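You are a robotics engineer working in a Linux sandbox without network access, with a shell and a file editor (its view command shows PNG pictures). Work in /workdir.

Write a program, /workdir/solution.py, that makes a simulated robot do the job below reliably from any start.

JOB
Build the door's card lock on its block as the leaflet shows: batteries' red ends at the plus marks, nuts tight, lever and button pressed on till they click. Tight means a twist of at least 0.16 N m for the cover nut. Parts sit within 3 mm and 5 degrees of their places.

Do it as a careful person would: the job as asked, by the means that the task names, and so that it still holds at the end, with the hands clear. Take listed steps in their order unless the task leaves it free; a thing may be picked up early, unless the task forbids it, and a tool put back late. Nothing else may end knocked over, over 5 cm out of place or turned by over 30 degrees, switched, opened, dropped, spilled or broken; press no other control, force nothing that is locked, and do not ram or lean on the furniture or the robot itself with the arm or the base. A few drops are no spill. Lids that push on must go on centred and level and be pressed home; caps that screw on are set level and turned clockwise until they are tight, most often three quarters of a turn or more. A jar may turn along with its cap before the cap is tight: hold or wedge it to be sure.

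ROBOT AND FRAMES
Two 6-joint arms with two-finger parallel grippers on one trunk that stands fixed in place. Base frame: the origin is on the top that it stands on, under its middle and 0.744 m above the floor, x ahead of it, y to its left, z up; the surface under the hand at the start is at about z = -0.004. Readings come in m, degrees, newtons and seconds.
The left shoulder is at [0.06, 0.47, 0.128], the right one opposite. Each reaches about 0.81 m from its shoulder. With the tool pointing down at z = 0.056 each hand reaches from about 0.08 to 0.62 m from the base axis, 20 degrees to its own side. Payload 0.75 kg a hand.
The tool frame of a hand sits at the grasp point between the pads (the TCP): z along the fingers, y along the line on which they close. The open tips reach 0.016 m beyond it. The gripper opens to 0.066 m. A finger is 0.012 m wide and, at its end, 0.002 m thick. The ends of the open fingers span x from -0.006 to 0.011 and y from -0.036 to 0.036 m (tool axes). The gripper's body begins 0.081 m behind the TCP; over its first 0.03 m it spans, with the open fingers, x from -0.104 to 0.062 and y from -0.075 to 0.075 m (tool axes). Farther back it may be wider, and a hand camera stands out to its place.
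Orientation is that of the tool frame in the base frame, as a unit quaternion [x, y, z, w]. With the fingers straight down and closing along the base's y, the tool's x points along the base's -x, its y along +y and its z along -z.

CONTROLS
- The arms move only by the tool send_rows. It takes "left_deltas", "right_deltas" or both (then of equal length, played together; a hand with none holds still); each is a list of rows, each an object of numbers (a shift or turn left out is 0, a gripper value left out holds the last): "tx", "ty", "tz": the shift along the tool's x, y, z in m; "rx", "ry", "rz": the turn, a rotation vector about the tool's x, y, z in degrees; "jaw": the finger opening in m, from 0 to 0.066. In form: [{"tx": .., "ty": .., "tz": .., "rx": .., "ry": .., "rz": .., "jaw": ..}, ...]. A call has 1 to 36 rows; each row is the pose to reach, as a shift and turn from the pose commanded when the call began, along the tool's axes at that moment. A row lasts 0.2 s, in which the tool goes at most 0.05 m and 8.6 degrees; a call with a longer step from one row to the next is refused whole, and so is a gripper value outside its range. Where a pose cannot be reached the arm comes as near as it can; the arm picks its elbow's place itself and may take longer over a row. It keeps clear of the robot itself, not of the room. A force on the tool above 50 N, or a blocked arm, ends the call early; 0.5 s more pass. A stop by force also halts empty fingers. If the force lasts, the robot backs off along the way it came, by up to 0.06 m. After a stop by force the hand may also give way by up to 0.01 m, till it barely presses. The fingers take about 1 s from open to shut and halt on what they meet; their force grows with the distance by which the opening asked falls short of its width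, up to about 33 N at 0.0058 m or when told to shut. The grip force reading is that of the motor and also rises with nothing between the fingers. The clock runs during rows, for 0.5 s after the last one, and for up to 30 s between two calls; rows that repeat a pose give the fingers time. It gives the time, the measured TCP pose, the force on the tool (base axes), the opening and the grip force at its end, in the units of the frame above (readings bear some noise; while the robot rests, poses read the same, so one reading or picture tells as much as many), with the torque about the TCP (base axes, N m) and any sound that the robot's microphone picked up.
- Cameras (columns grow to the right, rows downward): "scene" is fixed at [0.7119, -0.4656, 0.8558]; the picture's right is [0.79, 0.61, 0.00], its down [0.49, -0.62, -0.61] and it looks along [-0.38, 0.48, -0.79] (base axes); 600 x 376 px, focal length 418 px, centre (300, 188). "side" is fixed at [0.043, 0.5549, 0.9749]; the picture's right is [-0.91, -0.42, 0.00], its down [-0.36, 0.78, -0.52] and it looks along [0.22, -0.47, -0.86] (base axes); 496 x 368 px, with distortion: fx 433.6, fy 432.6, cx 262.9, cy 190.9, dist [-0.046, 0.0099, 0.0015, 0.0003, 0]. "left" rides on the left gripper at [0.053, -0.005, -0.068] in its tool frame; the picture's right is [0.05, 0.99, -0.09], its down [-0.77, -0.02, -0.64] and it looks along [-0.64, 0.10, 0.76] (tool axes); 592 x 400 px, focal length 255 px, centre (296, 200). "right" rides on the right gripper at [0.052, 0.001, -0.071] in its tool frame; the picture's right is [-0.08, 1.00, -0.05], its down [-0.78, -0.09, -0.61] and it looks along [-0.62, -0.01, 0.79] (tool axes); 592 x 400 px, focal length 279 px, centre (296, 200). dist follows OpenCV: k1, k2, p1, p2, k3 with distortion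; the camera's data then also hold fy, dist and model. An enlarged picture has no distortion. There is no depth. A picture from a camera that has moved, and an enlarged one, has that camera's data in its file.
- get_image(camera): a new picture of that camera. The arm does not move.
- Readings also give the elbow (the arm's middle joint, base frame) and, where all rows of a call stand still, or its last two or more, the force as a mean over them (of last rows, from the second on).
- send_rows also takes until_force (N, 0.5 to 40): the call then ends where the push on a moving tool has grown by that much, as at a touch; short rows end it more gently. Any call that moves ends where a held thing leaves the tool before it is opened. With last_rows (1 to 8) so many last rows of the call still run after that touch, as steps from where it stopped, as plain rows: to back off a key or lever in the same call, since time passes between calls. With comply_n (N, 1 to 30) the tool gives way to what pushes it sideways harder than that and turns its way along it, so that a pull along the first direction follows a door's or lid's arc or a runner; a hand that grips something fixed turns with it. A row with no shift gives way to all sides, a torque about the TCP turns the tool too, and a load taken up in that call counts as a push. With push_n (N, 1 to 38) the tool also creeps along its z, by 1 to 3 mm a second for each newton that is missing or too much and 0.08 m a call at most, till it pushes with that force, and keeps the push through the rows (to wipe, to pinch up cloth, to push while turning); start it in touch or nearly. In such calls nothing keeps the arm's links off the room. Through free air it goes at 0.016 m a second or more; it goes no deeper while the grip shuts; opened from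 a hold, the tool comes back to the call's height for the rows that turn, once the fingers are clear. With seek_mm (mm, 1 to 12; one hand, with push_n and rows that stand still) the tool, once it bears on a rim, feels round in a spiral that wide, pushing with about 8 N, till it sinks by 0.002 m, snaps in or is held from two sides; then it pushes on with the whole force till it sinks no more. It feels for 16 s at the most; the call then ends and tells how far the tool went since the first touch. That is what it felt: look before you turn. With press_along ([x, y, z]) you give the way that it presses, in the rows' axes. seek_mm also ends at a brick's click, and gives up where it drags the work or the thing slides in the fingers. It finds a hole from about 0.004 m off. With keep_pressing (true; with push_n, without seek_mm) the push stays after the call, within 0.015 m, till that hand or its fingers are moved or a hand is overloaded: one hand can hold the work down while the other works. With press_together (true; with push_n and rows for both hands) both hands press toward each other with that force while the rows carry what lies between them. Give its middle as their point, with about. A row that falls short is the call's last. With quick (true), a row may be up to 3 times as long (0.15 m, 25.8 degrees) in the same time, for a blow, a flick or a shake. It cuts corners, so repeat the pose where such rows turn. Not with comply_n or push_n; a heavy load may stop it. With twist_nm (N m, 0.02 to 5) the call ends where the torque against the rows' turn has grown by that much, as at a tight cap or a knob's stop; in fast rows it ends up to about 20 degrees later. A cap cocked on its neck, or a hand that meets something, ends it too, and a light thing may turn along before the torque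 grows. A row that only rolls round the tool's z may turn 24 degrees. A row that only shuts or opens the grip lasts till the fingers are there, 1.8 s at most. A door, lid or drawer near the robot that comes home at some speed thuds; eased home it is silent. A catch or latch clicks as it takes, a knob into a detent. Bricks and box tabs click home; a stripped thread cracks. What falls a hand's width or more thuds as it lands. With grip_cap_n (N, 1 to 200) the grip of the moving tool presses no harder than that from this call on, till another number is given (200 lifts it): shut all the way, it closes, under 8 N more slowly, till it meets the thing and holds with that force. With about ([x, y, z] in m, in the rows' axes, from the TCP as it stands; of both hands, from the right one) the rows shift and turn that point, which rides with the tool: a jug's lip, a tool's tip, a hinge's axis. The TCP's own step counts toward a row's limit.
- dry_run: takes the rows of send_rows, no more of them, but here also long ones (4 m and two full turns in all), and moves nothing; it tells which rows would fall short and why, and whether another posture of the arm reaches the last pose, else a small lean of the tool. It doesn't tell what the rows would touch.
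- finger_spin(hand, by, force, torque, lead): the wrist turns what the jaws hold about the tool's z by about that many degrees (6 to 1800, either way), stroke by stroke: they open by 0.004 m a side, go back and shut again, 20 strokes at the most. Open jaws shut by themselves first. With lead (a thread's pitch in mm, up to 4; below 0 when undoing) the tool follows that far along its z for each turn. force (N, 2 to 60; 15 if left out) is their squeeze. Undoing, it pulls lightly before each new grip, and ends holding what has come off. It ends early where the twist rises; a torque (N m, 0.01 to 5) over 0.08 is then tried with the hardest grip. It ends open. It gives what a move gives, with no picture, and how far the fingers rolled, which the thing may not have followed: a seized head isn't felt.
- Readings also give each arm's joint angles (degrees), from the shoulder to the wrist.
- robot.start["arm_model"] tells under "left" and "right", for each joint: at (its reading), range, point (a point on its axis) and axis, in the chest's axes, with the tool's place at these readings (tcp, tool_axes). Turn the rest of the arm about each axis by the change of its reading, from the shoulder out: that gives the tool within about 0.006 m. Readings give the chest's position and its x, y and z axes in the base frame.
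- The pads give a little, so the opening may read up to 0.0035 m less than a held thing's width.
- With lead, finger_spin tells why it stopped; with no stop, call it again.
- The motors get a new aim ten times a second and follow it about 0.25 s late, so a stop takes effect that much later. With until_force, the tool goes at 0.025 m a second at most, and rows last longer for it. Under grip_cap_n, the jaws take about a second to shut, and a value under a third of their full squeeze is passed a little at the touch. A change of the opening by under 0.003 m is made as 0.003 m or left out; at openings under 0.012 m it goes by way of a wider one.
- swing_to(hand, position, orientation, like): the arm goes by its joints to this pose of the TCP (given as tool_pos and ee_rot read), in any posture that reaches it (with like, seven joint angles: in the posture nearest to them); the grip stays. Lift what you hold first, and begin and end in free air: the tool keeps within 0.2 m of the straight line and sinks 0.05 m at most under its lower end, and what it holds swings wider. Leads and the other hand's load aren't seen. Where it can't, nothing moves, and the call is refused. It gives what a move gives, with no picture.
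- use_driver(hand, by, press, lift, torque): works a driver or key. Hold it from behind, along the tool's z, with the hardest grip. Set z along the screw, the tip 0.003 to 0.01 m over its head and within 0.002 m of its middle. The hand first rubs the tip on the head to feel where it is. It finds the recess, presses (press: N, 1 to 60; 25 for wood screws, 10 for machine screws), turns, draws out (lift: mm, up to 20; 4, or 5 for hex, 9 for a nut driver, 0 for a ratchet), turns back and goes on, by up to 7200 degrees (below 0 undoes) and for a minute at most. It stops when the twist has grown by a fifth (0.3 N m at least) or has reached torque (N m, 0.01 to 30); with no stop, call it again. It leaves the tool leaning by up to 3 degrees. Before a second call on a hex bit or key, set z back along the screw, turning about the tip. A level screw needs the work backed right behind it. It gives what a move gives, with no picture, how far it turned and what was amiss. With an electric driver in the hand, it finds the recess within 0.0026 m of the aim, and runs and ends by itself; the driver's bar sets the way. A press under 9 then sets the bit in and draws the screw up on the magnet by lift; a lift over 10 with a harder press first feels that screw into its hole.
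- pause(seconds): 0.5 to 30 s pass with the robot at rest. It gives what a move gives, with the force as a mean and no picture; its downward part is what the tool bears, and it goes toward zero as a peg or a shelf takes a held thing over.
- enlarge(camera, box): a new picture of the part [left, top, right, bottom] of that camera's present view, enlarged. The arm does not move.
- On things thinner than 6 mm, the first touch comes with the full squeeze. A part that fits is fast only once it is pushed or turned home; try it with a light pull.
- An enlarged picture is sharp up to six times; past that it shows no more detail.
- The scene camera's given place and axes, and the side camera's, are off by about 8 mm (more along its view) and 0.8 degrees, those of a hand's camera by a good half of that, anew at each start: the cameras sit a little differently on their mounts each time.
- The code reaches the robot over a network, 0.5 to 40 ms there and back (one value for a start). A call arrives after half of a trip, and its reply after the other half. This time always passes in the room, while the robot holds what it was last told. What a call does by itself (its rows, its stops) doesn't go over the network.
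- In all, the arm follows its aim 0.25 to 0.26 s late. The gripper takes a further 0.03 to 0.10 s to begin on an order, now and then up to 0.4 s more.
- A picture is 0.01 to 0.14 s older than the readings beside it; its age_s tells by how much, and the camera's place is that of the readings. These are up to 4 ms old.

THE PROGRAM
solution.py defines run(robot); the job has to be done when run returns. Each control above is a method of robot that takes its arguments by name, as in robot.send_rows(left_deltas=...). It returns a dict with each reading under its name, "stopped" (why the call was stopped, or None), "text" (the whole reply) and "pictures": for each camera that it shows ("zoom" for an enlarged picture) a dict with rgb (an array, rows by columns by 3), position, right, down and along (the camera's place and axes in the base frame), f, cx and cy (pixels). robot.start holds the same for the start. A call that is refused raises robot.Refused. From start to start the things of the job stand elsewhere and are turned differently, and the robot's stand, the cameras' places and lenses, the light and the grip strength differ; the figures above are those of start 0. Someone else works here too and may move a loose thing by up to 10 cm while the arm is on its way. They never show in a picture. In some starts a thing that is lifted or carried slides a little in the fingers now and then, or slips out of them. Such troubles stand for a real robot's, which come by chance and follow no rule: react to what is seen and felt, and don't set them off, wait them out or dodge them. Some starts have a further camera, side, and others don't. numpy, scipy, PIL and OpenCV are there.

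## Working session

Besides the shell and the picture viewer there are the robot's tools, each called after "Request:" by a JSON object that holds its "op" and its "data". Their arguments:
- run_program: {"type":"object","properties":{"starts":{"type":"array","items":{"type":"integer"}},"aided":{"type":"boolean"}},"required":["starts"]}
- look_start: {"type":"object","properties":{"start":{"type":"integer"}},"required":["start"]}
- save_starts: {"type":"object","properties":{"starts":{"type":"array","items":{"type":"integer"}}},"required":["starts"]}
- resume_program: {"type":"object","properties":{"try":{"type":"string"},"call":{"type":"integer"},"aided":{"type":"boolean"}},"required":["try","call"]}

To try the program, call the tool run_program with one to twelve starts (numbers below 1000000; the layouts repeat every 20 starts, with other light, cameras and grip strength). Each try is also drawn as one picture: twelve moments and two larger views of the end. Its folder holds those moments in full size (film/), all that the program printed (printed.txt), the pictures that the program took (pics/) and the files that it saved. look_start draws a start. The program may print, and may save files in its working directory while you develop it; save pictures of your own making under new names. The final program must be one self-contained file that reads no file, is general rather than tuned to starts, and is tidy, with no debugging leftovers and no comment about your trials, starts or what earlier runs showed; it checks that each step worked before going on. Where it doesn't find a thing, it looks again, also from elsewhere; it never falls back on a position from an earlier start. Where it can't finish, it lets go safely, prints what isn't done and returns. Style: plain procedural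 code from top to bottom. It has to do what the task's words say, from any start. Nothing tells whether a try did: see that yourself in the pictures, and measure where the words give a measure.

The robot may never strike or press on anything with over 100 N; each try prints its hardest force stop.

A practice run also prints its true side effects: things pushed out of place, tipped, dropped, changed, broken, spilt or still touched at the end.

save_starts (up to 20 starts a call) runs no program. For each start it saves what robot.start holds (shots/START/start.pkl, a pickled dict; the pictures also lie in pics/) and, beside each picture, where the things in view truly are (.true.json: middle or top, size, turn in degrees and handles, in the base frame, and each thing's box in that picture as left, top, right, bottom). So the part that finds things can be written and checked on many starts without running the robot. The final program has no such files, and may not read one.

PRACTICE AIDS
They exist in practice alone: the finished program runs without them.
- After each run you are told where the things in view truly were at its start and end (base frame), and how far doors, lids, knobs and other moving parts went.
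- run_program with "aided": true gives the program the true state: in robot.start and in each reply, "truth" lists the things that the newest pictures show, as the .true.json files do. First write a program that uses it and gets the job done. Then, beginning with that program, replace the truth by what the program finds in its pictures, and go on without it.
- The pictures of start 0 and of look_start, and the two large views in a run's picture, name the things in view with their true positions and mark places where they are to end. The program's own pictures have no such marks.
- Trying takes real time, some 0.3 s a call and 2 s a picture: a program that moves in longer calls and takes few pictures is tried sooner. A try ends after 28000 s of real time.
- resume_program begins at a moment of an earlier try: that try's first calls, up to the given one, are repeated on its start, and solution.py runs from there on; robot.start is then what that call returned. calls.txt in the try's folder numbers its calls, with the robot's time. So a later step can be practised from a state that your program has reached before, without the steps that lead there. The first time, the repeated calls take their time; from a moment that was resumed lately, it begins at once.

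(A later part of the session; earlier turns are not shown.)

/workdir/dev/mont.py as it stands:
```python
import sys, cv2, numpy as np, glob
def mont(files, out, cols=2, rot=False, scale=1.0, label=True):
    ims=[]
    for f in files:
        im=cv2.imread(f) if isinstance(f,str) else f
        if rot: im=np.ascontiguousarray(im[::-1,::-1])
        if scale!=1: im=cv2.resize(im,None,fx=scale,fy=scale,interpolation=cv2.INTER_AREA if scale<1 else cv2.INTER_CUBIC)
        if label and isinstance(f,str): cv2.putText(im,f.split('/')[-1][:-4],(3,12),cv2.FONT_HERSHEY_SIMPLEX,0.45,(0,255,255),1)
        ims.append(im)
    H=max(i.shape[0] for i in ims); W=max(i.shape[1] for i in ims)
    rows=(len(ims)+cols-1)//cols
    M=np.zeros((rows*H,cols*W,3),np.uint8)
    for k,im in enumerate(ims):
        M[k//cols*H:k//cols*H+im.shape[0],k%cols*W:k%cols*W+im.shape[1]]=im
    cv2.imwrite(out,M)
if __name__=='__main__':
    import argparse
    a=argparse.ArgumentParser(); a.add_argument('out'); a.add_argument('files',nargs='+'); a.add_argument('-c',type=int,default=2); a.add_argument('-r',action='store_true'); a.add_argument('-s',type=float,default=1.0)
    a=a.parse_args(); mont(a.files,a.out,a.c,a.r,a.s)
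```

```bash
cd /workdir && cat src/i_work.py
```

```text
# ---------------------------------------------------------------- taking and putting parts

def lose(item, pose):
    item['pose'], item['step'], item['last seen'] = None, None, middle_of(item['kind'], pose)


def take_hold(work, item, goal):
    """Grips a part with the hand and hold that suit its goal.  Gives that arm, and where it is to put the part."""
    kind = item['kind']
    for _ in range(4):
        before, plan = item['pose'], plan_move(work, item, goal)
        if plan:
            arm, grip, hold, stop = plan
            take_turn(work, arm)
            arm['jaw'] = min(grip['width'] + APPROACH_GAP, OPEN)
            travel(work, arm, lifted(before @ hold, PICK_RISE))
        else:
            arm = work['arms']['left' if before[1, 3] > 0 else 'right']
            look_from_elsewhere(work, arm, middle_of(kind, before))
            item['measured'] = 0
        if not measure(work, arm, item):
            lose(item, before)
            raise Trouble(f'the {kind} is not where it was')
        if plan and (np.linalg.norm(gap(before @ hold, item['pose'] @ hold).reshape(2, 3), axis=1) < (10 * MM, np.radians(8))).all():
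            break
    else:
        raise Trouble(f'no hand can take the {kind} as it lies')
    top = carry(item['pose'], body_of(item)['points'])[:, 2].max() - carry(item['pose'] @ hold, (0, 0, FINGER_TIP))[2]
    glide(arm, lifted(item['pose'] @ hold, top + 8 * MM))
    before = item['pose']
    if not measure(work, arm, item) or np.linalg.norm(gap(before @ hold, item['pose'] @ hold)[:3]) > 4 * MM:
        raise Trouble(f'the {kind} has moved')
    settle(arm, item['pose'] @ hold, 1.0 * MM, 0.006)
    set_jaw(arm, 0)
    in_hand, pinch = inverse(tool_at(arm)) @ item['pose'], carry(inverse(hold), grip['at'])
    in_hand = shift(0, -carry(in_hand, grip['at'])[1], 0) @ in_hand
    arm['held'] = {'item': item, 'pose': in_hand, 'pinch': pinch, 'width': grip['width']}
    check_grip(arm)
    return arm, stop


def lift_off(work, arm):
    """Lifts the part that was just gripped, unless it is caught.  The spindle is first turned square with the hole of its stand."""
    item, careful = arm['held']['item'], 12 * MM
    if np.linalg.norm(carry(inverse(work['board']), item['pose'][:3, 3])[:2] / MM - SPINDLE_STAND) < 12:
        item['pose'] = nearest_turn(item['kind'], frame(work['board'][:3, :3], item['pose'][:3, 3]), item['pose'])
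        glide(arm, item['pose'] @ inverse(arm['held']['pose']), free=False)
        careful = 24 * MM
    start, arm['load'] = tool_at(arm), PARTS[item['kind']].get('weight', 0)
    for height, pace in ((careful, 0.005), (PICK_RISE, 0.012)):
        if glide(arm, lifted(start, height), pace, free=height > careful)['stopped'] or arm['force'][2] < -14 - arm['load']:
            glide(arm, start, 0.005, free=False)
            raise Trouble(f"the {item['kind']} is caught")
    measure_held(arm, held_picture(arm))


def check_grip(arm):
    if not -4.5 * MM < arm['opening'] - arm['held']['width'] < 2.5 * MM:
        raise Trouble(f"the {arm['held']['item']['kind']} is not in the fingers as it should be")


def held_picture(arm, also=()):
    """A picture of the part in the fingers, and of some further points."""
    points = carry(tool_at(arm) @ arm['held']['pose'], body_of(arm['held']['item'])['points'])
    return snap(arm, np.vstack([around(points, 8 * MM), *also]))


def measure_held(arm, picture):
    """Updates the pose of the part in the fingers from a picture.  That it has swung or slid is believed only where that fits clearly better."""
    check_grip(arm)
    held, eye, screens = arm['held'], inverse(arm['mount']), [finger_screen(arm)]
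    body, expected = body_of(held['item']), eye @ held['pose']
    closing, pinch = eye[:3, 1], carry(eye, held['pinch']) - expected[:3, 3]
    seen, share, _ = fit([picture], body, expected, screens, 2.2 * MM + 0.02 * body['radius'], stiffness(0.7, 0.5, 0.8, 1.2, closing, pinch))
    for slide, count in ((0.7, 8), (7, 16)):
        other = fit_widely(picture, body, expected, screens, 4 * MM, stiffness(slide, 0.6, 12, 1.5, closing, pinch), count)
        seen, share = other if other[1] > 1.1 * share + 0.02 else (seen, share)
    if share < 0.25:
        raise Trouble(f"the {held['item']['kind']} can't be made out in the fingers")
    held['pose'] = arm['mount'] @ seen


def lock_shape(work):
    """The block with the parts that are on it so far, in the block's frame."""
    back = inverse(work['block'])
    return joined([(BLOCK, np.eye(4))] + [(body_of(item), back @ item['pose']) for item in work['items'] if item['step']])


def measure_lock(work, arm, picture, spread, loose=None):
    """Trims the arm's reckoning, which may be off by about spread (mm), so that it agrees with a picture of the lock.

    The held part or a loose one may hide some of it.  Says whether the lock was made out."""
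    screens, lock, camera = [finger_screen(arm)], lock_shape(work), camera_at(arm)
    if arm['held']:
        screens.append((body_of(arm['held']['item']), inverse(arm['mount']) @ arm['held']['pose'], 1.5 * MM))
    if loose:
        screens.append((body_of(loose), inverse(camera) @ loose['pose'], 1.5 * MM))
    expected, tool = inverse(camera) @ work['block'], inverse(arm['mount'])[:3, 3]
    prior = stiffness(spread, spread, 0.2 * spread, 0.15 * spread, camera[2, :3], tool - expected[:3, 3])
    seen, share, _ = fit([picture], lock, expected, screens, (1 + spread) * MM, prior)
    if spread > 1:
        below = expected @ shift(carry(inverse(expected), tool) * (1, 1, 0))
        turned = [below @ turn(EZ, yaw) @ inverse(below) @ expected for yaw in np.arange(-6, 7, 1.5)]
        pushed = [fit([picture], lock, pose, screens, 2.5 * MM, prior) for _, pose in search(picture, lock, turned, below, 20 * MM, MM, screens)]
        seen, share, _ = max([(seen, share, 0.07), *((pose, part, 0) for pose, part, _ in pushed)], key=lambda f: f[1] + f[2])
    if share > 0.3:
        arm['trim'] = work['block'] @ inverse(seen) @ inverse(camera) @ arm['trim']
    return share > 0.3


def follow_block(work, arm):
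    """Where the trim is too large to be the arm's error, takes it that the block has been pushed."""
    back, here = inverse(arm['trim']), tool_at(arm)[:3, 3]
    push = shift((carry(back, here) - here) * (1, 1, 0) + here) @ turn(EZ, heading(back[:3, 0])) @ shift(-here)
    if np.linalg.norm(carry(push, here) - here) > 3 * MM or abs(heading(push[:3, 0])) > 1:
        work['block'], arm['trim'] = push @ work['block'], push @ arm['trim']
        for item in work['items']:
            if item['step']:
                item['pose'] = push @ item['pose']


def goal_of(work, step):
    """Where a step's part belongs, given how the part that carries it has come to sit."""
    pose = work['block'] @ step['seat']
    for item in work['items']:
        if item['step'] and item['kind'] == step.get('on'):
            meant = work['block'] @ item['step']['seat']
            pose = nearest_turn(item['kind'], item['pose'], meant) @ inverse(meant) @ pose
    return dict(step, pose=shift(0, 0, step.get('short', 0)) @ pose)


def let_go(work, arm, rise):
    """Opens the fingers a little and takes the hand up."""
    held = arm['held']
    held['item']['pose'], arm['held'], arm['load'] = tool_at(arm) @ held['pose'], None, 0
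    set_jaw(arm, held['width'] + RELEASE_GAP)
    glide(arm, lifted(tool_at(arm), 14 * MM), 0.005, free=False)
    glide(arm, lifted(tool_at(arm), rise - 14 * MM))


def seat_for_held(work, arm, goal):
    held = arm['held']
    cost, seat = best_seat(work, arm, held['item'], goal, inverse(held['pose']), held['width'])
    if cost == np.inf:
        raise Trouble(f"the {held['item']['kind']} can't be put in as it is held")
    return seat


def put_down(work, arm, stop):
    """Stands the held part on a free spot."""
    held, seat = arm['held'], seat_for_held(work, arm, stop)
    travel(work, arm, lifted(seat @ inverse(held['pose']), stop['hover']))
    with contextlib.suppress(Trouble):
        measure_held(arm, held_picture(arm))
    glide(arm, lifted(seat @ inverse(held['pose']), 6 * MM))
    glide(arm, lifted(seat @ inverse(held['pose']), -1.5 * MM), 0.003, free=False)
    relax(arm)
    let_go(work, arm, PICK_RISE)
    item = held['item']
    item['pose'], item['measured'] = rested(work, item['kind'], seat @ lean(EZ, stop['pose'][:3, 2] @ seat[:3, :3])), 0


def over_seat(arm, seat, height):
    """The tool's pose that has the held part at a height over its seat."""
    pose = arm['held']['pose']
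    if PARTS[arm['held']['item']['kind']]['period'] == 0:
        pose = nearest_turn(arm['held']['item']['kind'], pose, inverse(tool_at(arm)) @ seat)
    return seat @ shift(0, 0, height) @ inverse(pose)


def offset_from(arm, seat):
    """Where the held part's foot is in its seat's frame."""
    return (inverse(seat) @ tool_at(arm) @ arm['held']['pose'])[:3, 3]


def look_at_seat(work, arm, seat, spread):
    picture = held_picture(arm, [around(seat[:3, 3], 35 * MM)])
    measure_held(arm, picture)
    return measure_lock(work, arm, picture, spread)


def come_over(work, arm, goal, seat):
    """Takes the held part over its seat, with the arm's reckoning trimmed there or, if the part hides the lock, beside it."""
    for aside in (0, 50, 80)[goal.get('first_view', 0):]:
        travel(work, arm, shift(goal['hover'] * EZ - aside * MM * work['block'][:3, 1]) @ seat @ inverse(arm['held']['pose']))
        if look_at_seat(work, arm, seat, 3):
            if aside:
                glide(arm, over_seat(arm, seat, goal['hover']))
            return
    raise Trouble("the lock can't be made out")


def enter(work, arm, seat, entry, above, bite, play):
    """Lines the held part up by eye from above the height at which it meets a pin or hole, and lowers it past that height.

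    Where it sits up, it is tried again, and then a little to each side."""
    closing = tool_at(arm)[:3, 1]
    for along, across in ((0, 0), (0, 0), (1, 0), (-1, 0), (0, 1), (0, -1), (2, 0), (-2, 0)):
        aim = shift(play * (along * np.cross(closing, EZ) + across * closing)) @ seat
        glide(arm, over_seat(arm, aim, entry + above))
        look_at_seat(work, arm, seat, 0.6)
        for height in (0.6 * above, 0.3 * above):
            glide(arm, over_seat(arm, aim, entry + height), 0.004)
        glide(arm, over_seat(arm, aim, entry - bite - 3.5 * MM), 0.003, free=False)
        check_grip(arm)
        if offset_from(arm, seat)[2] < entry - bite:
            return
    raise Trouble(f"the {arm['held']['item']['kind']} won't go into its place")


def insert(work, arm, goal):
    """Brings the held part over its place and lowers it till it sits.  Gives the pose that it is to have."""
    seat, play, arm['clicked'] = seat_for_held(work, arm, goal), goal.get('play', 0.9 * MM), False
    come_over(work, arm, goal, seat)
    enter(work, arm, seat, goal['entry'], 8 * MM, goal.get('bite', 3.5 * MM), play)
    if 'then' in goal:
        enter(work, arm, seat, goal['then'], 4 * MM, 9 * MM, play)
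    if goal['kind'] != 'nut':
        glide(arm, over_seat(arm, seat, 0), 0.006, free=False)
        forces = (3, 10, 18, 26) if 'top' in PARTS[goal['kind']] else (14, 22, 28)
        bear_down(arm, over_seat(arm, seat, 0), forces, -10 * MM if goal.get('clicks') else 1.2 * MM)
    return seat


def bear_down(arm, goal, forces, within):
    """Presses harder and harder, till something clicks or the tool is within so much of a pose's height, and eases off."""
    def push(force):
        return press(arm, shift(0, 0, min(gap(goal, tool_at(arm))[2], 0)) @ goal, force + arm['load'])['stopped']

    for force in forces:
        if push(force) or arm['clicked'] or np.linalg.norm(arm['force']) > 39 or gap(goal, tool_at(arm))[2] < within:
            break
    if arm['clicked']:
        send(arm, [{'tz': 0}] * 15)
        push(4)
    else:
        relax(arm)


def tamp(work, arm, item, within):
    """Presses a part that is on the lock home with the nearly shut fingertips."""
    top, options = PARTS[item['kind']]['top'], []
    things = obstacles(work, [other for other in work['items'] if other['kind'] in (item['kind'], 'holder')])
    spot = np.r_[carry(item['pose'], top['at'])[:2], carry(work['block'] @ item['step']['seat'], top['at'])[2]]
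    for yaw in top['yaws']:
        for tilt in range(-24, 25, 8):
            goal = shift(spot) @ turn(EZ, heading(item['pose'][:3, 0]) + yaw) @ turn(EY, tilt) @ DOWN
            goal = goal @ shift(5 * MM * np.sign(tilt) - PAD_MIDDLE, 0, -FINGER_TIP)
            effort = strain(arm, goal, 35 * MM) + np.abs(joints_for(arm, goal) - arm['q']).max() / 200
            options.append((effort, functools.partial(squeeze, goal, 3 * MM, things), goal))
    goal = cheapest(options)[1]
    if goal is None:
        raise Trouble(f"the {item['kind']} can't be pressed")
    set_jaw(arm, 3 * MM)
    travel(work, arm, shift(0, 0, 25 * MM) @ goal)
    measure_lock(work, arm, snap(arm, around(item['pose'][:3, 3], 60 * MM)), 2)
    settle(arm, shift(0, 0, 12 * MM) @ goal, 1.2 * MM)
    glide(arm, shift(0, 0, 1 * MM) @ goal, 0.004, free=False)
    bear_down(arm, goal, (8, 16, 23, 29, 34, 38), within)
    glide(arm, shift(0, 0, 12 * MM) @ goal, 0.005, free=False)
    arm['jaw'] = OPEN
    glide(arm, lifted(goal, 35 * MM))


def stroke(arm, centre, free_run, twist, running):
    """Grips a nut and turns it about its axis, as far as the wrist goes or till it is tight.  Gives the most twist that it took.

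    The steps shorten as the degrees of free run are used up and as the twist grows.  running collects the readings while it runs easily."""
    set_jaw(arm, 0)
    start, end = shift(-centre) @ tool_at(arm), 161 - arm['sense'] * arm['q'][5]
    turned, most = 0, 0
    while turned < end - 2 and most < TWIST_AIM and arm['opening'] > 15 * MM:
        by = np.clip((free_run - turned) / 9, 18, 165) if twist < 0.06 else max((TWIST_AIM - twist) / 0.016, 3)
        angles = ramp(turned, min(turned + by, end), 7)
        poses = [shift(centre - EZ * NUT_PITCH * a / 360) @ turn(EZ, -a) @ start for a in angles]
        if follow(arm, [joints_for(arm, pose) for pose in poses], free=False)['stopped']:
            break
        turned, twist = angles[-1], twist_on(arm, 0) - np.median(running)
        if twist > 0.06:
            twist = twist_on(arm, 3) - np.median(running)
        if twist > 0.08:
            most, end = max(most, twist), min(end, turned + 22)
        else:
            running.append(twist_on(arm, 0))
    return most


def reach_back(work, arm, item):
    """Opens the fingers from a nut, winds the wrist back and sets them round the nut where it is now seen."""
    grip = PARTS['nut']['grips'][0]
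    set_jaw(arm, grip['width'] + 18 * MM)
    if arm['lost']:
        regain_track(arm)
    roll(arm, -165 - arm['sense'] * arm['q'][5])
    camera = camera_at(arm)
    picture = snap(arm, around(middle_of('nut', item['pose']), 25 * MM))
    seen, share, _ = max((fit([picture], body_of(item), inverse(camera) @ item['pose'] @ turn(EZ, by), [finger_screen(arm)], 3 * MM,
                              stiffness(3, 1, 10, 0.3, camera[2, :3])) for by in (0, *PARTS['nut']['twins'])), key=lambda f: f[1])
    if share < 0.35:
        raise Trouble('the nut is not on its stud')
    item['pose'] = frame(item['pose'][:3, :3], (camera @ seen)[:3, 3])
    hold = hold_pose(grip, heading(-tool_at(arm)[:3, 0]), 0)
    settle(arm, shift(item['pose'][:3, 3] + 1 * MM * EZ) @ hold, 1.0 * MM)
    relax(arm)


def tighten(work, arm, seat):
    """Screws the held nut down its stud till it is tight, and takes the hand off it."""
    item, running, twists = arm['held']['item'], [0.04, 0.05], [0]
    item['pose'], arm['held'] = seat @ shift(offset_from(arm, seat)), None
    for _ in range(15):
        height = item['pose'][2, 3] - seat[2, 3]
        twists.append(stroke(arm, item['pose'][:3, 3], height / NUT_PITCH * 360, twists[-1], running))
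        if twists[-1] >= TWIST_AIM or sum(twist > TWIST_LEAST for twist in twists) == 3:
            set_jaw(arm, OPEN)
            glide(arm, lifted(tool_at(arm), 40 * MM), 0.008, free=False)
            return
        item['pose'] = shift(0, 0, -np.clip(height, 0, 0.8 * NUT_PITCH)) @ item['pose']
        reach_back(work, arm, item)
    raise Trouble("the nut won't get tight")


def measure_seated(work, arm, item, seat, droops):
    """Looks at a part that was put into the lock at a seat (block frame).  Gives a score for the sighting, and its pose in that frame."""
    body = body_of(item)
    picture = snap(arm, around(carry(work['block'] @ seat, body['points']), 25 * MM))
    item['pose'] = work['block'] @ seat
    measure_lock(work, arm, picture, 1.5, item)
    follow_block(work, arm)
    camera, seat = camera_at(arm), work['block'] @ seat
    screens, eye, up = screens_for(work, arm, seat[:3, 3], [item]), inverse(camera), camera[2, :3]
    home = fit([picture], body, eye @ seat, screens, 2 * MM, stiffness(0.6, 0.4, 4, 0.7, up))[:2]
    amiss = [shift(0, 0, z * MM) for z in (2, 6, 10)] + [turn(EX, by) for by in droops]
    other = max((fit_widely(picture, body, eye @ seat @ off, screens, 2 * MM, stiffness(1.2, 3, 6, 4, up)) for off in amiss), key=lambda f: f[1])
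    seen = other[0] if other[1] > 1.12 * home[1] + 0.03 else home[0]
    return likeness(picture, item['kind'], seen, screens), squared(item['kind'], inverse(work['block']) @ camera @ seen)


def check_seated(work, arm, item, step, seat):
    """Books a part as fitted if it is seen to sit at a seat (block frame), at the latest from another side.  Gives how high over that it is."""
    kind, item['step'], best = item['kind'], None, (0, seat)
    slack = 2.5 if 'top' in PARTS[kind] else 1
    for again in (False, True):
        if again:
            look_from_elsewhere(work, arm, middle_of(kind, work['block'] @ seat))
        score, pose = measure_seated(work, arm, item, seat, step.get('droops', ()))
        off = gap(seat, nearest_turn(kind, pose, seat))
        sits = np.linalg.norm(off[:3] / (1, 1, slack)) < 2.6 * MM * slack ** 0.5 and np.linalg.norm(off[3:]) < np.radians(4.5 * slack)
        if sits and score > max(0.5 * SURE[kind], 0.8 * best[0]):
            item['pose'], item['step'] = work['block'] @ shift(0, 0, -off[2]) @ pose, step
            return off[2] + np.linalg.norm(off[3:5]) * 10 * MM
        best = max(best, (score, pose), key=lambda sighting: sighting[0])
    item['measured'], item['pose'] = best[0], work['block'] @ best[1]
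    if item['measured'] < 0.5 * SURE[kind]:
        lose(item, item['pose'])
    raise Trouble(f'the {kind} does not sit as it should')


def next_part(work, step):
    """The part to use for a step: the one that it was begun with, or else a loose one, which is sought if need be."""
    items = [item for item in work['items'] if item['kind'] == step['kind'] and (item['step'] is None or item['step'] is step)]
    lost = next((item for item in items if item['pose'] is None), None)
    if lost:
        find_parts(work, lost['last seen'])
    item = min(items, key=lambda item: (item['step'] is None, item['pose'] is None))
    if item['pose'] is None:
        raise Trouble(f"no {step['kind']} was found")
    return item


def bring(work, item, goal):
    """Takes a part to its goal, by way of free spots if need be, and keeps hold of it.  Gives the arm and the part's due pose."""
    for _ in range(5):
        arm, stop = take_hold(work, item, goal)
        if item['kind'] == 'nut' and np.linalg.norm(item['pose'][:3, 3] - goal['pose'][:3, 3]) < 7 * MM:
            return arm, goal['pose']
        lift_off(work, arm)
        if stop is goal:
            return arm, insert(work, arm, goal)
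        put_down(work, arm, stop)
    raise Trouble(f"the {item['kind']} can't be brought to its place")


def do_step(work, step):
    """Fits one part, and makes sure that it sits."""
    item = next_part(work, step)
    goal, item['step'] = goal_of(work, step), None
    arm, seat = bring(work, item, goal)
    if step['kind'] == 'nut':
        tighten(work, arm, seat)
    else:
        let_go(work, arm, max(goal['hover'], 40 * MM))
    seat = inverse(work['block']) @ shift(0, 0, -step.get('short', 0)) @ seat
    for presses in range(4):
        height = check_seated(work, arm, item, step, seat)
        if arm['clicked'] if step.get('clicks') else step['kind'] != 'battery' or presses and height < 1.8 * MM:
            return
        tamp(work, arm, item, -5 * MM if step.get('clicks') or presses else 0.5 * MM)
    raise Trouble(f"the {item['kind']} won't go home")


def clear_hand(work, arm):
    """After trouble, stands what the hand still holds on a free spot and takes the hand up."""
    held = arm['held']
    if held:
        set_jaw(arm, 0)
    if held and arm['opening'] > 4 * MM and (tool_at(arm) @ held['pose'])[2, 3] > held['item']['pose'][2, 3] + 6 * MM:
        rise(arm, 45 * MM)
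        for spot in free_spots(work, held['item']) + [held['item']['pose']]:
            stop = {'pose': spot, 'hover': 30 * MM}
            if best_seat(work, arm, held['item'], stop, inverse(held['pose']), held['width'])[0] < np.inf:
                return put_down(work, arm, stop)
    if held:
        lose(held['item'], tool_at(arm) @ held['pose'])
        arm['held'], arm['load'] = None, 0
    if tool_at(arm)[2, 3] < work['block'][2, 3] + 0.09:
        set_jaw(arm, arm['opening'] + (10 * MM if arm['jaw'] < arm['opening'] - 2 * MM else 0))
        rise(arm, 45 * MM)
```

```bash
cd /workdir && cat dev/hooks.py dev/x4.py dev/x6.py dev/build.py dev/rp.py dev/lg.sh dev/ed.py; ls dev runs; df -h . | tail -1
```

```text
import pickle, time, traceback, os
np.set_printoptions(precision=2,suppress=True,linewidth=200)
LOG=open('log.txt','w'); STATE={'n':0,'t':0,'calls':0,'truth':{},'draw':True}; MOVES=[]
def log(*a): print(f"[{STATE['calls']} {STATE['t']:.0f}s]",*a,file=LOG,flush=True)
def mmdeg(g): return np.r_[g[:3]*1000,np.degrees(g[3:])]
def drawn(pic,items,screens=(),tag=''):
    im=cv2.cvtColor(pic['rgb'],cv2.COLOR_RGB2BGR); cols=[(255,0,255),(0,255,255),(255,255,0),(0,128,255),(0,255,0)]
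    for k,it in enumerate(items):
        body,pose=it[:2]; P,A,_=seen_edges(body,pose,it[2] if len(it)>2 else screens); P=carry(pose,P); at=project(pic,P)
        for u,z in zip(at,P[:,2]):
            if z>0 and np.abs(u).max()<5000: cv2.circle(im,(int(round(u[0]*16)),int(round(u[1]*16))),12,cols[k%5],-1,cv2.LINE_AA,4)
    STATE['n']+=1; name=f"o{STATE['calls']:04d}_{tag}.jpg"; cv2.imwrite(name,np.ascontiguousarray(im[::-1,::-1]),[1,88]); return name
class Spy:
    def __init__(s,r): s.r=r; s.start=r.start; s.Refused=r.Refused
    def __getattr__(s,k):
        f=getattr(s.r,k)
        def g(**kw):
            STATE['calls']+=1; r=f(**kw); STATE['last']=r
            if r.get('truth'): STATE['truth']=r['truth']
            if 't' in r: STATE['t']=r['t']
            if k in('get_image','enlarge'): STATE['npic']=STATE.get('npic',0)+1
            if k not in('get_image','enlarge'):
                extra=[l for l in r['text'].splitlines() if not l.startswith(('t:','left_','right_','chest','stops so','left joints','right joints'))]
                if extra or r.get('stopped') or any(o in kw for o in('seek_mm','push_n','torque')) or 'sound' in r['text'].lower() or 'heard' in r['text'].lower(): log('   reply',k,{a:b for a,b in kw.items() if 'deltas' not in a},r.get('stopped'),' | '.join(extra)[:400])
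            return r
        return g
def wrapfn(name):
    def deco(w):
        f=globals()[name]; globals()[name]=lambda *a,**k: w(f,*a,**k)
    return deco
def rel(work,pose): return mmdeg(gap(np.eye(4),inverse(work['block'])@pose))
def shares(): s=STATE['shares'] or [0]; return '%.2f/%.2f'%(s[0],max(s[1:],default=0))
@wrapfn('snap')
def _(f,*a,**k):
    STATE['pic']=f(*a,**k); STATE['fits']=[]
    if 'work' in STATE:
        with open('snaps.pkl','ab') as o: pickle.dump(dict(call=STATE['calls'],npic=STATE['npic'],arm=a[0]['name'],f=STATE['pic']['f'],centre=STATE['pic']['centre'],work=bare(STATE['work'])),o)
    return STATE['pic']
@wrapfn('fit')
def _(f,pics,body,pose,screens=(),*a,**k):
    r=f(pics,body,pose,screens,*a,**k); STATE['fit']=(body,r[0],screens); STATE['share']=r[1]; STATE.setdefault('shares',[]).append(r[1]); return r
@wrapfn('plan_move')
def _(f,work,item,goal):
    t=time.process_time(); r=f(work,item,goal)
    if r is None: log('plan',item['kind'],'NONE',item['pose'][:3,3],'tilt %.0f'%angle(item['pose'][:3,2],EZ),'cpu %.1f'%(time.process_time()-t)); return r
    arm,grip,hold,stop=r
    log('plan',item['kind'],arm['name'],'w',grip['width']*1000,'tilt %.0f'%np.degrees(np.arcsin(-hold[2,0])),'direct' if stop is goal else ('via',stop['pose'][:3,3]),'q',joints_for(arm,item['pose']@hold).round(),'cpu %.1f'%(time.process_time()-t)); return r
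@wrapfn('measure')
def _(f,work,arm,item):
    p=item['pose']; r=f(work,arm,item)
    log(' measure',item['kind'],r,'share %.2f'%item.get('measured',0),'moved',mmdeg(gap(p,item['pose'])),'tilt %.1f'%angle(item['pose'][:3,2],EZ),'rest %.1f'%((item['pose'][2,3]-rested(work,item['kind'],item['pose'])[2,3])*1000))
    drawn(STATE['pic'],[(body_of(item),inverse(camera_at(arm))@item['pose'])],screens_for(work,arm,item['pose'][:3,3],[item]),'m_'+item['kind']); return r
@wrapfn('measure_held')
def _(f,arm,pic):
    h=arm['held']; p=h['pose']; STATE['shares']=[]
    try: return f(arm,pic)
    finally:
        STATE['fit']=(body_of(h['item']),inverse(arm['mount'])@h['pose'],[finger_screen(arm)]); log(' held share',shares(),'open %.1f'%(arm['opening']*1000),'moved',mmdeg(gap(p,h['pose']))); STATE['fits'].append(STATE['fit']); drawn(pic,STATE['fits'],tag='h_'+h['item']['kind'])
@wrapfn('measure_lock')
def _(f,work,arm,pic,*a):
    p=tool_at(arm); STATE['shares']=[]
    try: return f(work,arm,pic,*a)
    finally:
        STATE['fit']=(STATE['fit'][0],inverse(camera_at(arm))@work['block'],STATE['fit'][2]); s=shares(); STATE['shares']=[]; log(' lock share',s,'trim',mmdeg(gap(p,tool_at(arm)))); STATE['fits'].append(STATE['fit']); drawn(pic,STATE['fits'],tag='h_'+arm['held']['item']['kind'] if arm['held'] else 'c')
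@wrapfn('glide')
def _(f,arm,goal,pace=0.012,free=True,**k):
    r=f(arm,goal,pace,free,**k); log('  glide' if free else '  feel ','err',mmdeg(gap(goal,tool_at(arm))),'F',arm['force'],'z %.1f'%(tool_at(arm)[2,3]*1000)); return r
@wrapfn('travel')
def _(f,work,arm,goal):
    t=STATE['t']; r=f(work,arm,goal); log('  travel',arm['name'],'err',mmdeg(gap(goal,tool_at(arm))),'q',arm['q'].round(),'took %.0f'%(STATE['t']-t)); return r
@wrapfn('measure_seated')
def _(f,work,arm,item,seat,d):
    sc,p=r=f(work,arm,item,seat,d)
    log('SEATED',item['kind'],'share',shares(),'score %.2f'%sc,'off',mmdeg(gap(seat,nearest_turn(item['kind'],p,seat))),arm['clicked'])
    drawn(STATE['pic'],STATE['fits']+[(body_of(item),inverse(camera_at(arm))@work['block']@p,STATE['fit'][2])],tag='c_'+item['kind']); return r
@wrapfn('do_step')
def _(f,work,step):
    n=[s is step for s in STEPS].index(True); save(work,str(n)); log('STEP',n,step['kind'],'cpu %.0f'%time.process_time())
    try: return f(work,step)
    except Trouble as e: log('TROUBLE',e,[fr.name for fr in traceback.extract_tb(e.__traceback__) if fr.name[0] not in '_<']); raise
@wrapfn('new_view')
def _(f,work,arm,pic):
    v=f(work,arm,pic); v['call']=STATE['calls']; STATE['views'].append(v); return v
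@wrapfn('find_parts')
def _(f,work,*a):
    lost=missing(work); STATE['views']=[]; t=time.process_time()
    try: return f(work,*a)
    finally:
        V=[]
        for v in STATE['views']:
            pic=v['picture']; name=f"v{v['call']:04d}_pan.jpg"; cv2.imwrite(name,pic['rgb'][...,::-1],[1,95,cv2.IMWRITE_JPEG_SAMPLING_FACTOR,cv2.IMWRITE_JPEG_SAMPLING_FACTOR_444])
            V.append(dict(file=name,tag='pan',f=pic['f'],centre=pic['centre'],arm=v['arm']['name'],q=v['arm']['q'],sightings=v['sightings']))
        pickle.dump(V,open(f"views_{STATE['calls']}.pkl",'wb')); sc={id(p):s for v in V for s,k,p in v['sightings']}
        log('FOUND',len(V),'views cpu %.0f'%(time.process_time()-t),'; '.join(i['kind']+(' NONE' if i['pose'] is None else ' %.2f %s t%.0f'%(sc.get(id(i['pose']),1),(middle_of(i['kind'],i['pose'])*1000).round().astype(int),angle(i['pose'][:3,2],EZ))) for i in lost))
def bare(work): return dict(work,arms={n:{k:v for k,v in a.items() if k!='robot'} for n,a in work['arms'].items()},views=[],calls=STATE['calls'])
def save(work,tag):
    STATE['work']=work
    pickle.dump(bare(work),open(f"state_{STATE['calls']}_{tag}.pkl",'wb'))
def restore(robot):
    import base64,zlib
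    work=pickle.loads(zlib.decompress(base64.b64decode(SAVED)))
    for a in work['arms'].values(): a['robot']=robot; a.setdefault('load',0); a.setdefault('lost',True); a['lag']*=np.abs(a['lag']).max()<0.6
    STATE['calls']=work.get('calls',CALL0); return work
CALL0=0
FORCES=[]
@wrapfn('drive')
def _(f,arm,aims,**k):
    r=f(arm,aims,**k); FORCES.append((arm['name'],arm['q'].copy(),arm['command'].copy(),arm['force'].copy(),np.array(r[arm['name']+'_wrist_torque']),arm['way'].copy())); return r
@wrapfn('press')
def _(f,arm,goal,force):
    r=f(arm,goal,force); log('  PRESS',force,'err',mmdeg(gap(goal,tool_at(arm))),'F',arm['force']); return r
@wrapfn('relax')
def _(f,arm):
    T=tool_at(arm); r=f(arm); log('  relax moved',mmdeg(gap(T,tool_at(arm))),'F',arm['force']); return r
@wrapfn('twist_on')
def _(f,arm,n):
    r=f(arm,n)
    if n==0: STATE.setdefault('tw',[]).append(round(r,2)); return r
    log('  twist %.3f'%r,'q6 %.1f'%arm['q'][5],tool_at(arm)[:3,3]*1000,'open %.1f'%(arm['opening']*1000),'F',arm['force']); return r
@wrapfn('reach_back')
def _(f,work,arm,item):
    log('  stroke end q6 %.0f'%arm['q'][5],'nut in tool',(inverse(tool_at(arm))@item['pose'])[:3,3]*1000,'open %.1f'%(arm['opening']*1000),'F',arm['force'],np.array(STATE.pop('tw',[]))[::2])
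    try: return f(work,arm,item)
    finally: log('  nut share %.2f'%STATE['share'],rel(work,item['pose'])[:3]); drawn(STATE['pic'],[STATE['fit']],tag='n')
def run(robot):
    robot=Spy(robot); work=restore(robot); work.setdefault('board',work['block'])
    for i in work['items']:
        i.setdefault('measured',0); i.setdefault('last seen',None)
        if i['step']: i['step']=next(s for s in STEPS if s['kind']==i['kind'] and np.allclose(s['seat'][:2,3],i['step']['seat'][:2,3],atol=0.003))
    try:
        for step in STEPS[FIRST:LAST]: see_through(work,step)
    except Exception as e: log(traceback.format_exc()); print('FAILED',e)
    save(work,'end')
@wrapfn('run')
def _(f,robot):
    try: f(Spy(robot))
    except Exception: log(traceback.format_exc()); print('CRASH')
    log('END cpu %.0f'%time.process_time())
import sys,glob,base64,zlib
s='\n'.join(open(f).read() for f in sorted(glob.glob('/workdir/src/*.py')))
for f in sys.argv[1:]:
    if f.endswith('.pkl'): s+='\nSAVED=%r\n'%base64.b64encode(zlib.compress(open(f,'rb').read()))
    elif '=' in f: s+='\n'+f+'\n'
    else: s+='\n'+open(f).read()
open('/workdir/solution.py','w').write(s); compile(s,'solution.py','exec'); print(len(s.splitlines()),'lines')
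exec(open('/workdir/dev/base.py').read())
from PIL import Image
def snaps(d):
    out={}
    with open(d+'/snaps.pkl','rb') as f:
        while True:
            try: s=pickle.load(f); out[s['call']]=s
            except EOFError: return out
def relink(work):
    for i in work['items']:
        if i['step']: i['step']=next(s for s in STEPS if s['kind']==i['kind'] and np.allclose(s['seat'][:2,3],i['step']['seat'][:2,3],atol=0.003))
    return work
def load_snap(d,call,S=None):
    """work, arm, picture; snap() is replaced so that it gives that picture"""
    import copy
    s=copy.deepcopy((S or snaps(d))[call]); files=sorted(glob.glob(d+'/pics/*.png'),key=lambda f:int(f.split('/')[-1].split('_')[0]))
    files=[f for f in files if not f.split('/')[-1].startswith('000_')]
    pic=prepare(dict(rgb=np.array(Image.open(files[s['npic']-1]).convert('RGB')),f=s['f'],cx=s['centre'][0]+.5,cy=s['centre'][1]+.5))
    globals()['snap']=lambda *a,**k: pic
    return relink(s['work']),s['work']['arms'][s['arm']],pic
def mmdeg(g): return np.r_[g[:3]*1000,np.degrees(g[3:])]
def collect(dirs,kind,tags='mhc'):
    """[pictures, pose (camera frame, after the program's own fit), screens, info]"""
    out=[]
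    for d in dirs:
        S=snaps(d); calls=sorted(S)
        for f in sorted(glob.glob(d+f'/o*_[{tags}]_{kind}.jpg')):
            n=f.split('/')[-1]; call,tag=int(n[1:5]),n[6]
            if call not in S or call==calls[-1]: continue
            work,arm,pic=load_snap(d,call,S); eye=inverse(camera_at(arm))
            if tag=='h':
                try: measure_held(arm,pic)
                except Trouble: continue
                out.append([[pic],inverse(arm['mount'])@arm['held']['pose'],[finger_screen(arm)],dict(name=d[-7:]+n,arm=arm,tag=tag)])
            else:
                c=[i for i in work['items'] if i['kind']==kind and i['pose'] is not None]
                if not c: continue
                item=min(c,key=lambda i:np.linalg.norm(i['pose'][:3,3]-tool_at(arm)[:3,3]))
                if measure(work,arm,item): out.append([[pic],eye@item['pose'],screens_for(work,arm,item['pose'][:3,3],[item]),dict(name=d[-7:]+n,arm=arm,tag=tag,work=work)])
    return out
#!/bin/bash
# lg.sh run start from to
awk -v a=$3 -v b=$4 '{n=substr($1,2)+0} n>=a && n<=b' /workdir/runs/$1_start$2/log.txt | sed -E 's/ +/ /g; s/\[ /[/g; s/ \]/]/g; s/^\[([0-9]+) [0-9]+s\]/\1/; s/([0-9]\.[0-9])[0-9]( |\])/\1\2/g' | cut -c1-${5:-150}
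def sub(f,a,b,n=1):
    f='/workdir/src/'+f if '/' not in f else f
    s=open(f).read(); assert s.count(a)>=1,(f,a); open(f,'w').write(s.replace(a,b) if n==0 else s.replace(a,b,n))
def put(f,name,new):
    """replace the top-level def name by new text"""
    import re
    f='/workdir/src/'+f; s=open(f).read(); a=s.index('\ndef '+name+'(')+1
    m=re.search(r'\n\n\n(?=\S)',s[a:]); b=a+m.start() if m else len(s.rstrip('\n'))
    new=new.strip('\n')
    open(f,'w').write(s[:a]+new+s[b:] if new else s[:a-3]+s[b:])
dev:
X0.pkl
aid.py
base.py
build.py
cal.pkl
d1.py
d1.sh
ed.py
f1.py
f2.py
f3.py
f4.py
fing.pkl
head0.py
hooks.py
ident.py
ident2.py
ident3.py
k1.py
k2.py
k3.py
kin.pkl
l1.py
l2.py
l3.py
l4.py
l5.py
l6.py
lg.sh
lib0.py
m1.py
m2.py
m3.py
m4.py
m5.py
mont.py
p1.py
p2.py
partP.pkl
rp.py
st.py
sv.py
t.py
t1.py
t2.py
tr.py
x1.py
x2.py
x3.py
x4.py
x5.py
x6.py
x7.py

runs:
002_start0
003_start0
004_start0
005_start0
006_start0
007_start0
008_start0
008_start1
008_start2
009_start0
009_start1
009_start2
010_start0
011_start13
011_start2
011_start6
011_start8
013_start0
013_start13
013_start19
013_start2
013_start6
013_start8
014_start2
014_start5
016_start5
027_start2
028_start2
029_start40
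029_start41
029_start43
029_start44
029_start45
029_start46
029_start47
029_start50
029_start56
029_start59
030_start2
031_start2
032_start60
032_start61
032_start62
032_start63
032_start64
032_start65
033_start66
033_start67
033_start68
033_start69
033_start70
033_start71
033_start72
033_start73
033_start74
033_start75
033_start76
033_start77
034_start0
/dev/vda        252G  3.4G   78G   5% /
```

```bash
cd /workdir && dev/lg.sh 033 66 235 330 170 | grep -v "glide\|travel"
```

```text
236 held share 0.73/0.7 open 53.5 moved [0.0 0.0 -0.0 -0.0 -0.2 -0.0]
236 lock share 0.75/0.7 trim [-0.7 -0.6 -0.2 -0.2 0.1 0.0]
238 held share 0.73/0.7 open 53.5 moved [0.0 0.0 -0.0 -0.0 -0.0 -0.0]
238 lock share 0.62/0.0 trim [0.1 -0.0 0.0 -0.0 -0. -0.0]
241 feel err [-0.0 0.0 -0.5 -0.0 0.0 0.0] F [-0.1 -0.1 2.8] z 71.0
242 feel err [-0.1 -0.2 -0.0 0.0 -0.0 0.0] F [0.5 0.4 2.9] z 69.5
243 PRESS 14 err [-0.0 -0.4 -0.0 0.2 -0.0 0.0] F [-0.2 -2.7 22.1]
244 relax moved [-0.1 0.1 -0.2 0. 0. 0.1] F [5.5 8.4 5.4]
246 feel err [-0.7 -0.0 -1.6 -0.0 0.1 -0.0] F [1.3 1.6 -4.9] z 80.9
248 lock share 0.75/0.7 trim [-0.0 0.5 0.2 -0.0 0.0 -0.0]
248 SEATED holder share 0.71/0.7 score 0.7 off [-0.8 -0.1 -0.1 -0.1 0.2 0.0] False
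248 STEP 7 battery cpu 48
248 plan battery right w 14.0 tilt 0 direct q [42. 5. 126. -1. 51. 71.] cpu 0.0
250 measure battery True share 0.7 moved [1.4 -1.9 0.2 -0.4 -0.6 0.2] tilt 0.0 rest 0.2
252 measure battery True share 0.7 moved [0.1 -0.2 0.0 0. 0. -0.0] tilt 0.0 rest 0.3
255 feel err [0.9 1.0 -0.1 -0.4 0.2 0.0] F [0.1 0.6 -6.4] z 38.4
257 held share 0.72/0.7 open 12.5 moved [-0.1 0.0 -0.0 -0. 0.2 -0.0]
259 held share 0.67/0.6 open 12.5 moved [0.0 -0.0 -0.1 0. 0.1 0.0]
259 lock share 0.69/0.6 trim [-0.6 -0.2 0.1 -0.4 0.1 -0.0]
261 held share 0.74/0.7 open 12.5 moved [0.0 -0.0 -0.0 0. 0.0 0.0]
261 lock share 0.71/0.0 trim [0.0 0.3 -0.2 0. -0.0 0.0]
264 feel err [-0.1 0.3 0.5 0.1 -0.1 0.1] F [1.3 2.6 6.] z 82.6
265 feel err [0.0 0.5 3.1 0.2 -0.1 0.1] F [-0.3 0. 7.5] z 82.2
266 PRESS 3 err [0.1 0.2 -0.6 0.1 -0.1 -0.0] F [-1.8 -2.8 7.1]
267 relax moved [-0.1 0.1 -0.1 -0. 0. -0.] F [2.9 4.4 5.1]
269 feel err [-0.6 -0.0 -2.2 0.2 -0.0 -0.0] F [1.3 2.1 -5.2] z 90.1
271 lock share 0.59/0.5 trim [-0.9 -0.2 0.2 -0.0 0.0 0.0]
271 SEATED battery share 0.48/0.6 score 0.6 off [-0.2 -0.0 2.7 0.1 -0.4 -0.] False
274 lock share 0.31/0.5 trim [-1.9 -0.0 -0.1 -0.2 0.0 0.1]
278 feel err [-0.0 0.0 1.6 -0.1 0.3 -0.5] F [0.6 1.4 8.6] z 88.1
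279 PRESS 8 err [-0.1 -0.1 -1.0 0.0 0.0 -0.2] F [1.3 0.5 14.4]
280 relax moved [-0.4 -0.3 0.0 -0.3 0.2 0.0] F [1.5 1.4 0.3]
281 feel err [-0.0 -0.6 -0.5 -0.4 0.3 0.2] F [2.6 3.9 -5.1] z 97.0
283 lock share 0.60/0.6 trim [0.8 0.4 0.1 -0.0 -0.0 -0.0]
283 SEATED battery share 0.61/0.6 score 0.6 off [-0.5 0.0 -0.0 0.1 -0.0 0.0] False
283 STEP 8 battery cpu 52
283 plan battery right w 14.0 tilt 16 direct q [19. 20. 108. 1. 39. -11.] cpu 0.1
285 measure battery True share 0.7 moved [0.6 -2.0 1.0 0.1 -0.4 -0.2] tilt 0.0 rest 0.8
287 measure battery True share 0.6 moved [0.2 -0.4 0.1 0. -0.0 0.1] tilt 0.0 rest 1.0
290 feel err [-0.7 0.0 0.0 0.0 0.0 -0.1] F [0.7 0.6 -6.2] z 28.6
292 held share 0.83/0.8 open 12.5 moved [-0.1 0.0 -0.1 0.0 0.0 0.1]
294 held share 0.70/0.6 open 12.5 moved [0.0 0.0 -0.1 -0.0 0.0 -0.0]
294 lock share 0.56/0.5 trim [-1.7 0.2 0.3 -0.1 -0.1 0.]
296 held share 0.74/0.7 open 12.5 moved [0.0 0.0 -0.1 0. 0.1 0.]
296 lock share 0.58/0.0 trim [0.0 0.3 0.1 -0. -0.0 -0.0]
299 feel err [0.6 0.9 2.7 0.2 -0.1 0.1] F [9. 13.1 1.7] z 84.8
300 feel err [0.5 0.9 1.5 0.1 -0.2 0.1] F [5.5 8.4 10.2] z 80.7
301 PRESS 3 err [0.5 0.9 1.5 0.1 -0.3 0.1] F [-4. -6.1 8.5]
302 PRESS 10 err [0.5 0.7 1.3 0.1 -0.2 0.0] F [4.9 6.3 22.3]
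303 PRESS 18 err [0.7 0.6 1.1 0.2 -0.2 0.0] F [4.6 8.1 32.]
304 relax moved [0.2 0.2 0.2 0. -0. -0.0] F [0.6 -0.1 0.9]
306 feel err [-0.3 0.4 0.0 -0.1 0.1 0.3] F [2.8 3.3 -5.6] z 94.9
308 lock share 0.16/0.1 trim [0. 0. 0. 0. 0. 0.]
308 SEATED battery share 0.06/0.2 score 0.1 off [0.2 -1.1 10.5 0.1 0.7 0.7] False
310 lock share 0.24/0.2 trim [0. 0. 0. 0. 0. 0.]
310 SEATED battery share 0.21/0.2 score 0.0 off [0.0 0.2 0.0 0.1 0. -0.0] False
310 TROUBLE the battery does not sit as it should ['do_step', 'check_seated']
310 STEP 8 battery cpu 56
```

```bash
cd /workdir && ls runs/033_start66/ | grep "^o0[23]" | tr '\n' ' '
```

```text
o0201_c.jpg o0201_c_motor.jpg o0203_m_circuit.jpg o0205_m_circuit.jpg o0210_h_circuit.jpg o0212_h_circuit.jpg o0214_h_circuit.jpg o0224_c.jpg o0224_c_circuit.jpg o0227_m_holder.jpg o0229_m_holder.jpg o0234_h_holder.jpg o0236_h_holder.jpg o0238_h_holder.jpg o0248_c.jpg o0248_c_holder.jpg o0250_m_battery.jpg o0252_m_battery.jpg o0257_h_battery.jpg o0259_h_battery.jpg o0261_h_battery.jpg o0271_c.jpg o0271_c_battery.jpg o0274_c.jpg o0283_c.jpg o0283_c_battery.jpg o0285_m_battery.jpg o0287_m_battery.jpg o0292_h_battery.jpg o0294_h_battery.jpg o0296_h_battery.jpg o0308_c.jpg o0308_c_battery.jpg o0310_c.jpg o0310_c_battery.jpg o0365_m_battery.jpg o0367_m_battery.jpg o0372_h_battery.jpg o0375_h_battery.jpg o0377_h_battery.jpg o0379_h_battery.jpg o0383_h_battery.jpg 
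```

```bash
cd /workdir && rm -f v/a.png; d=runs/033_start66; python3 dev/mont.py v/a.png $d/o0283_c_battery.jpg $d/o0294_h_battery.jpg $d/o0296_h_battery.jpg $d/o0308_c_battery.jpg $d/o0310_c_battery.jpg -c 3 -s 0.9
```

```text
(no output)
```

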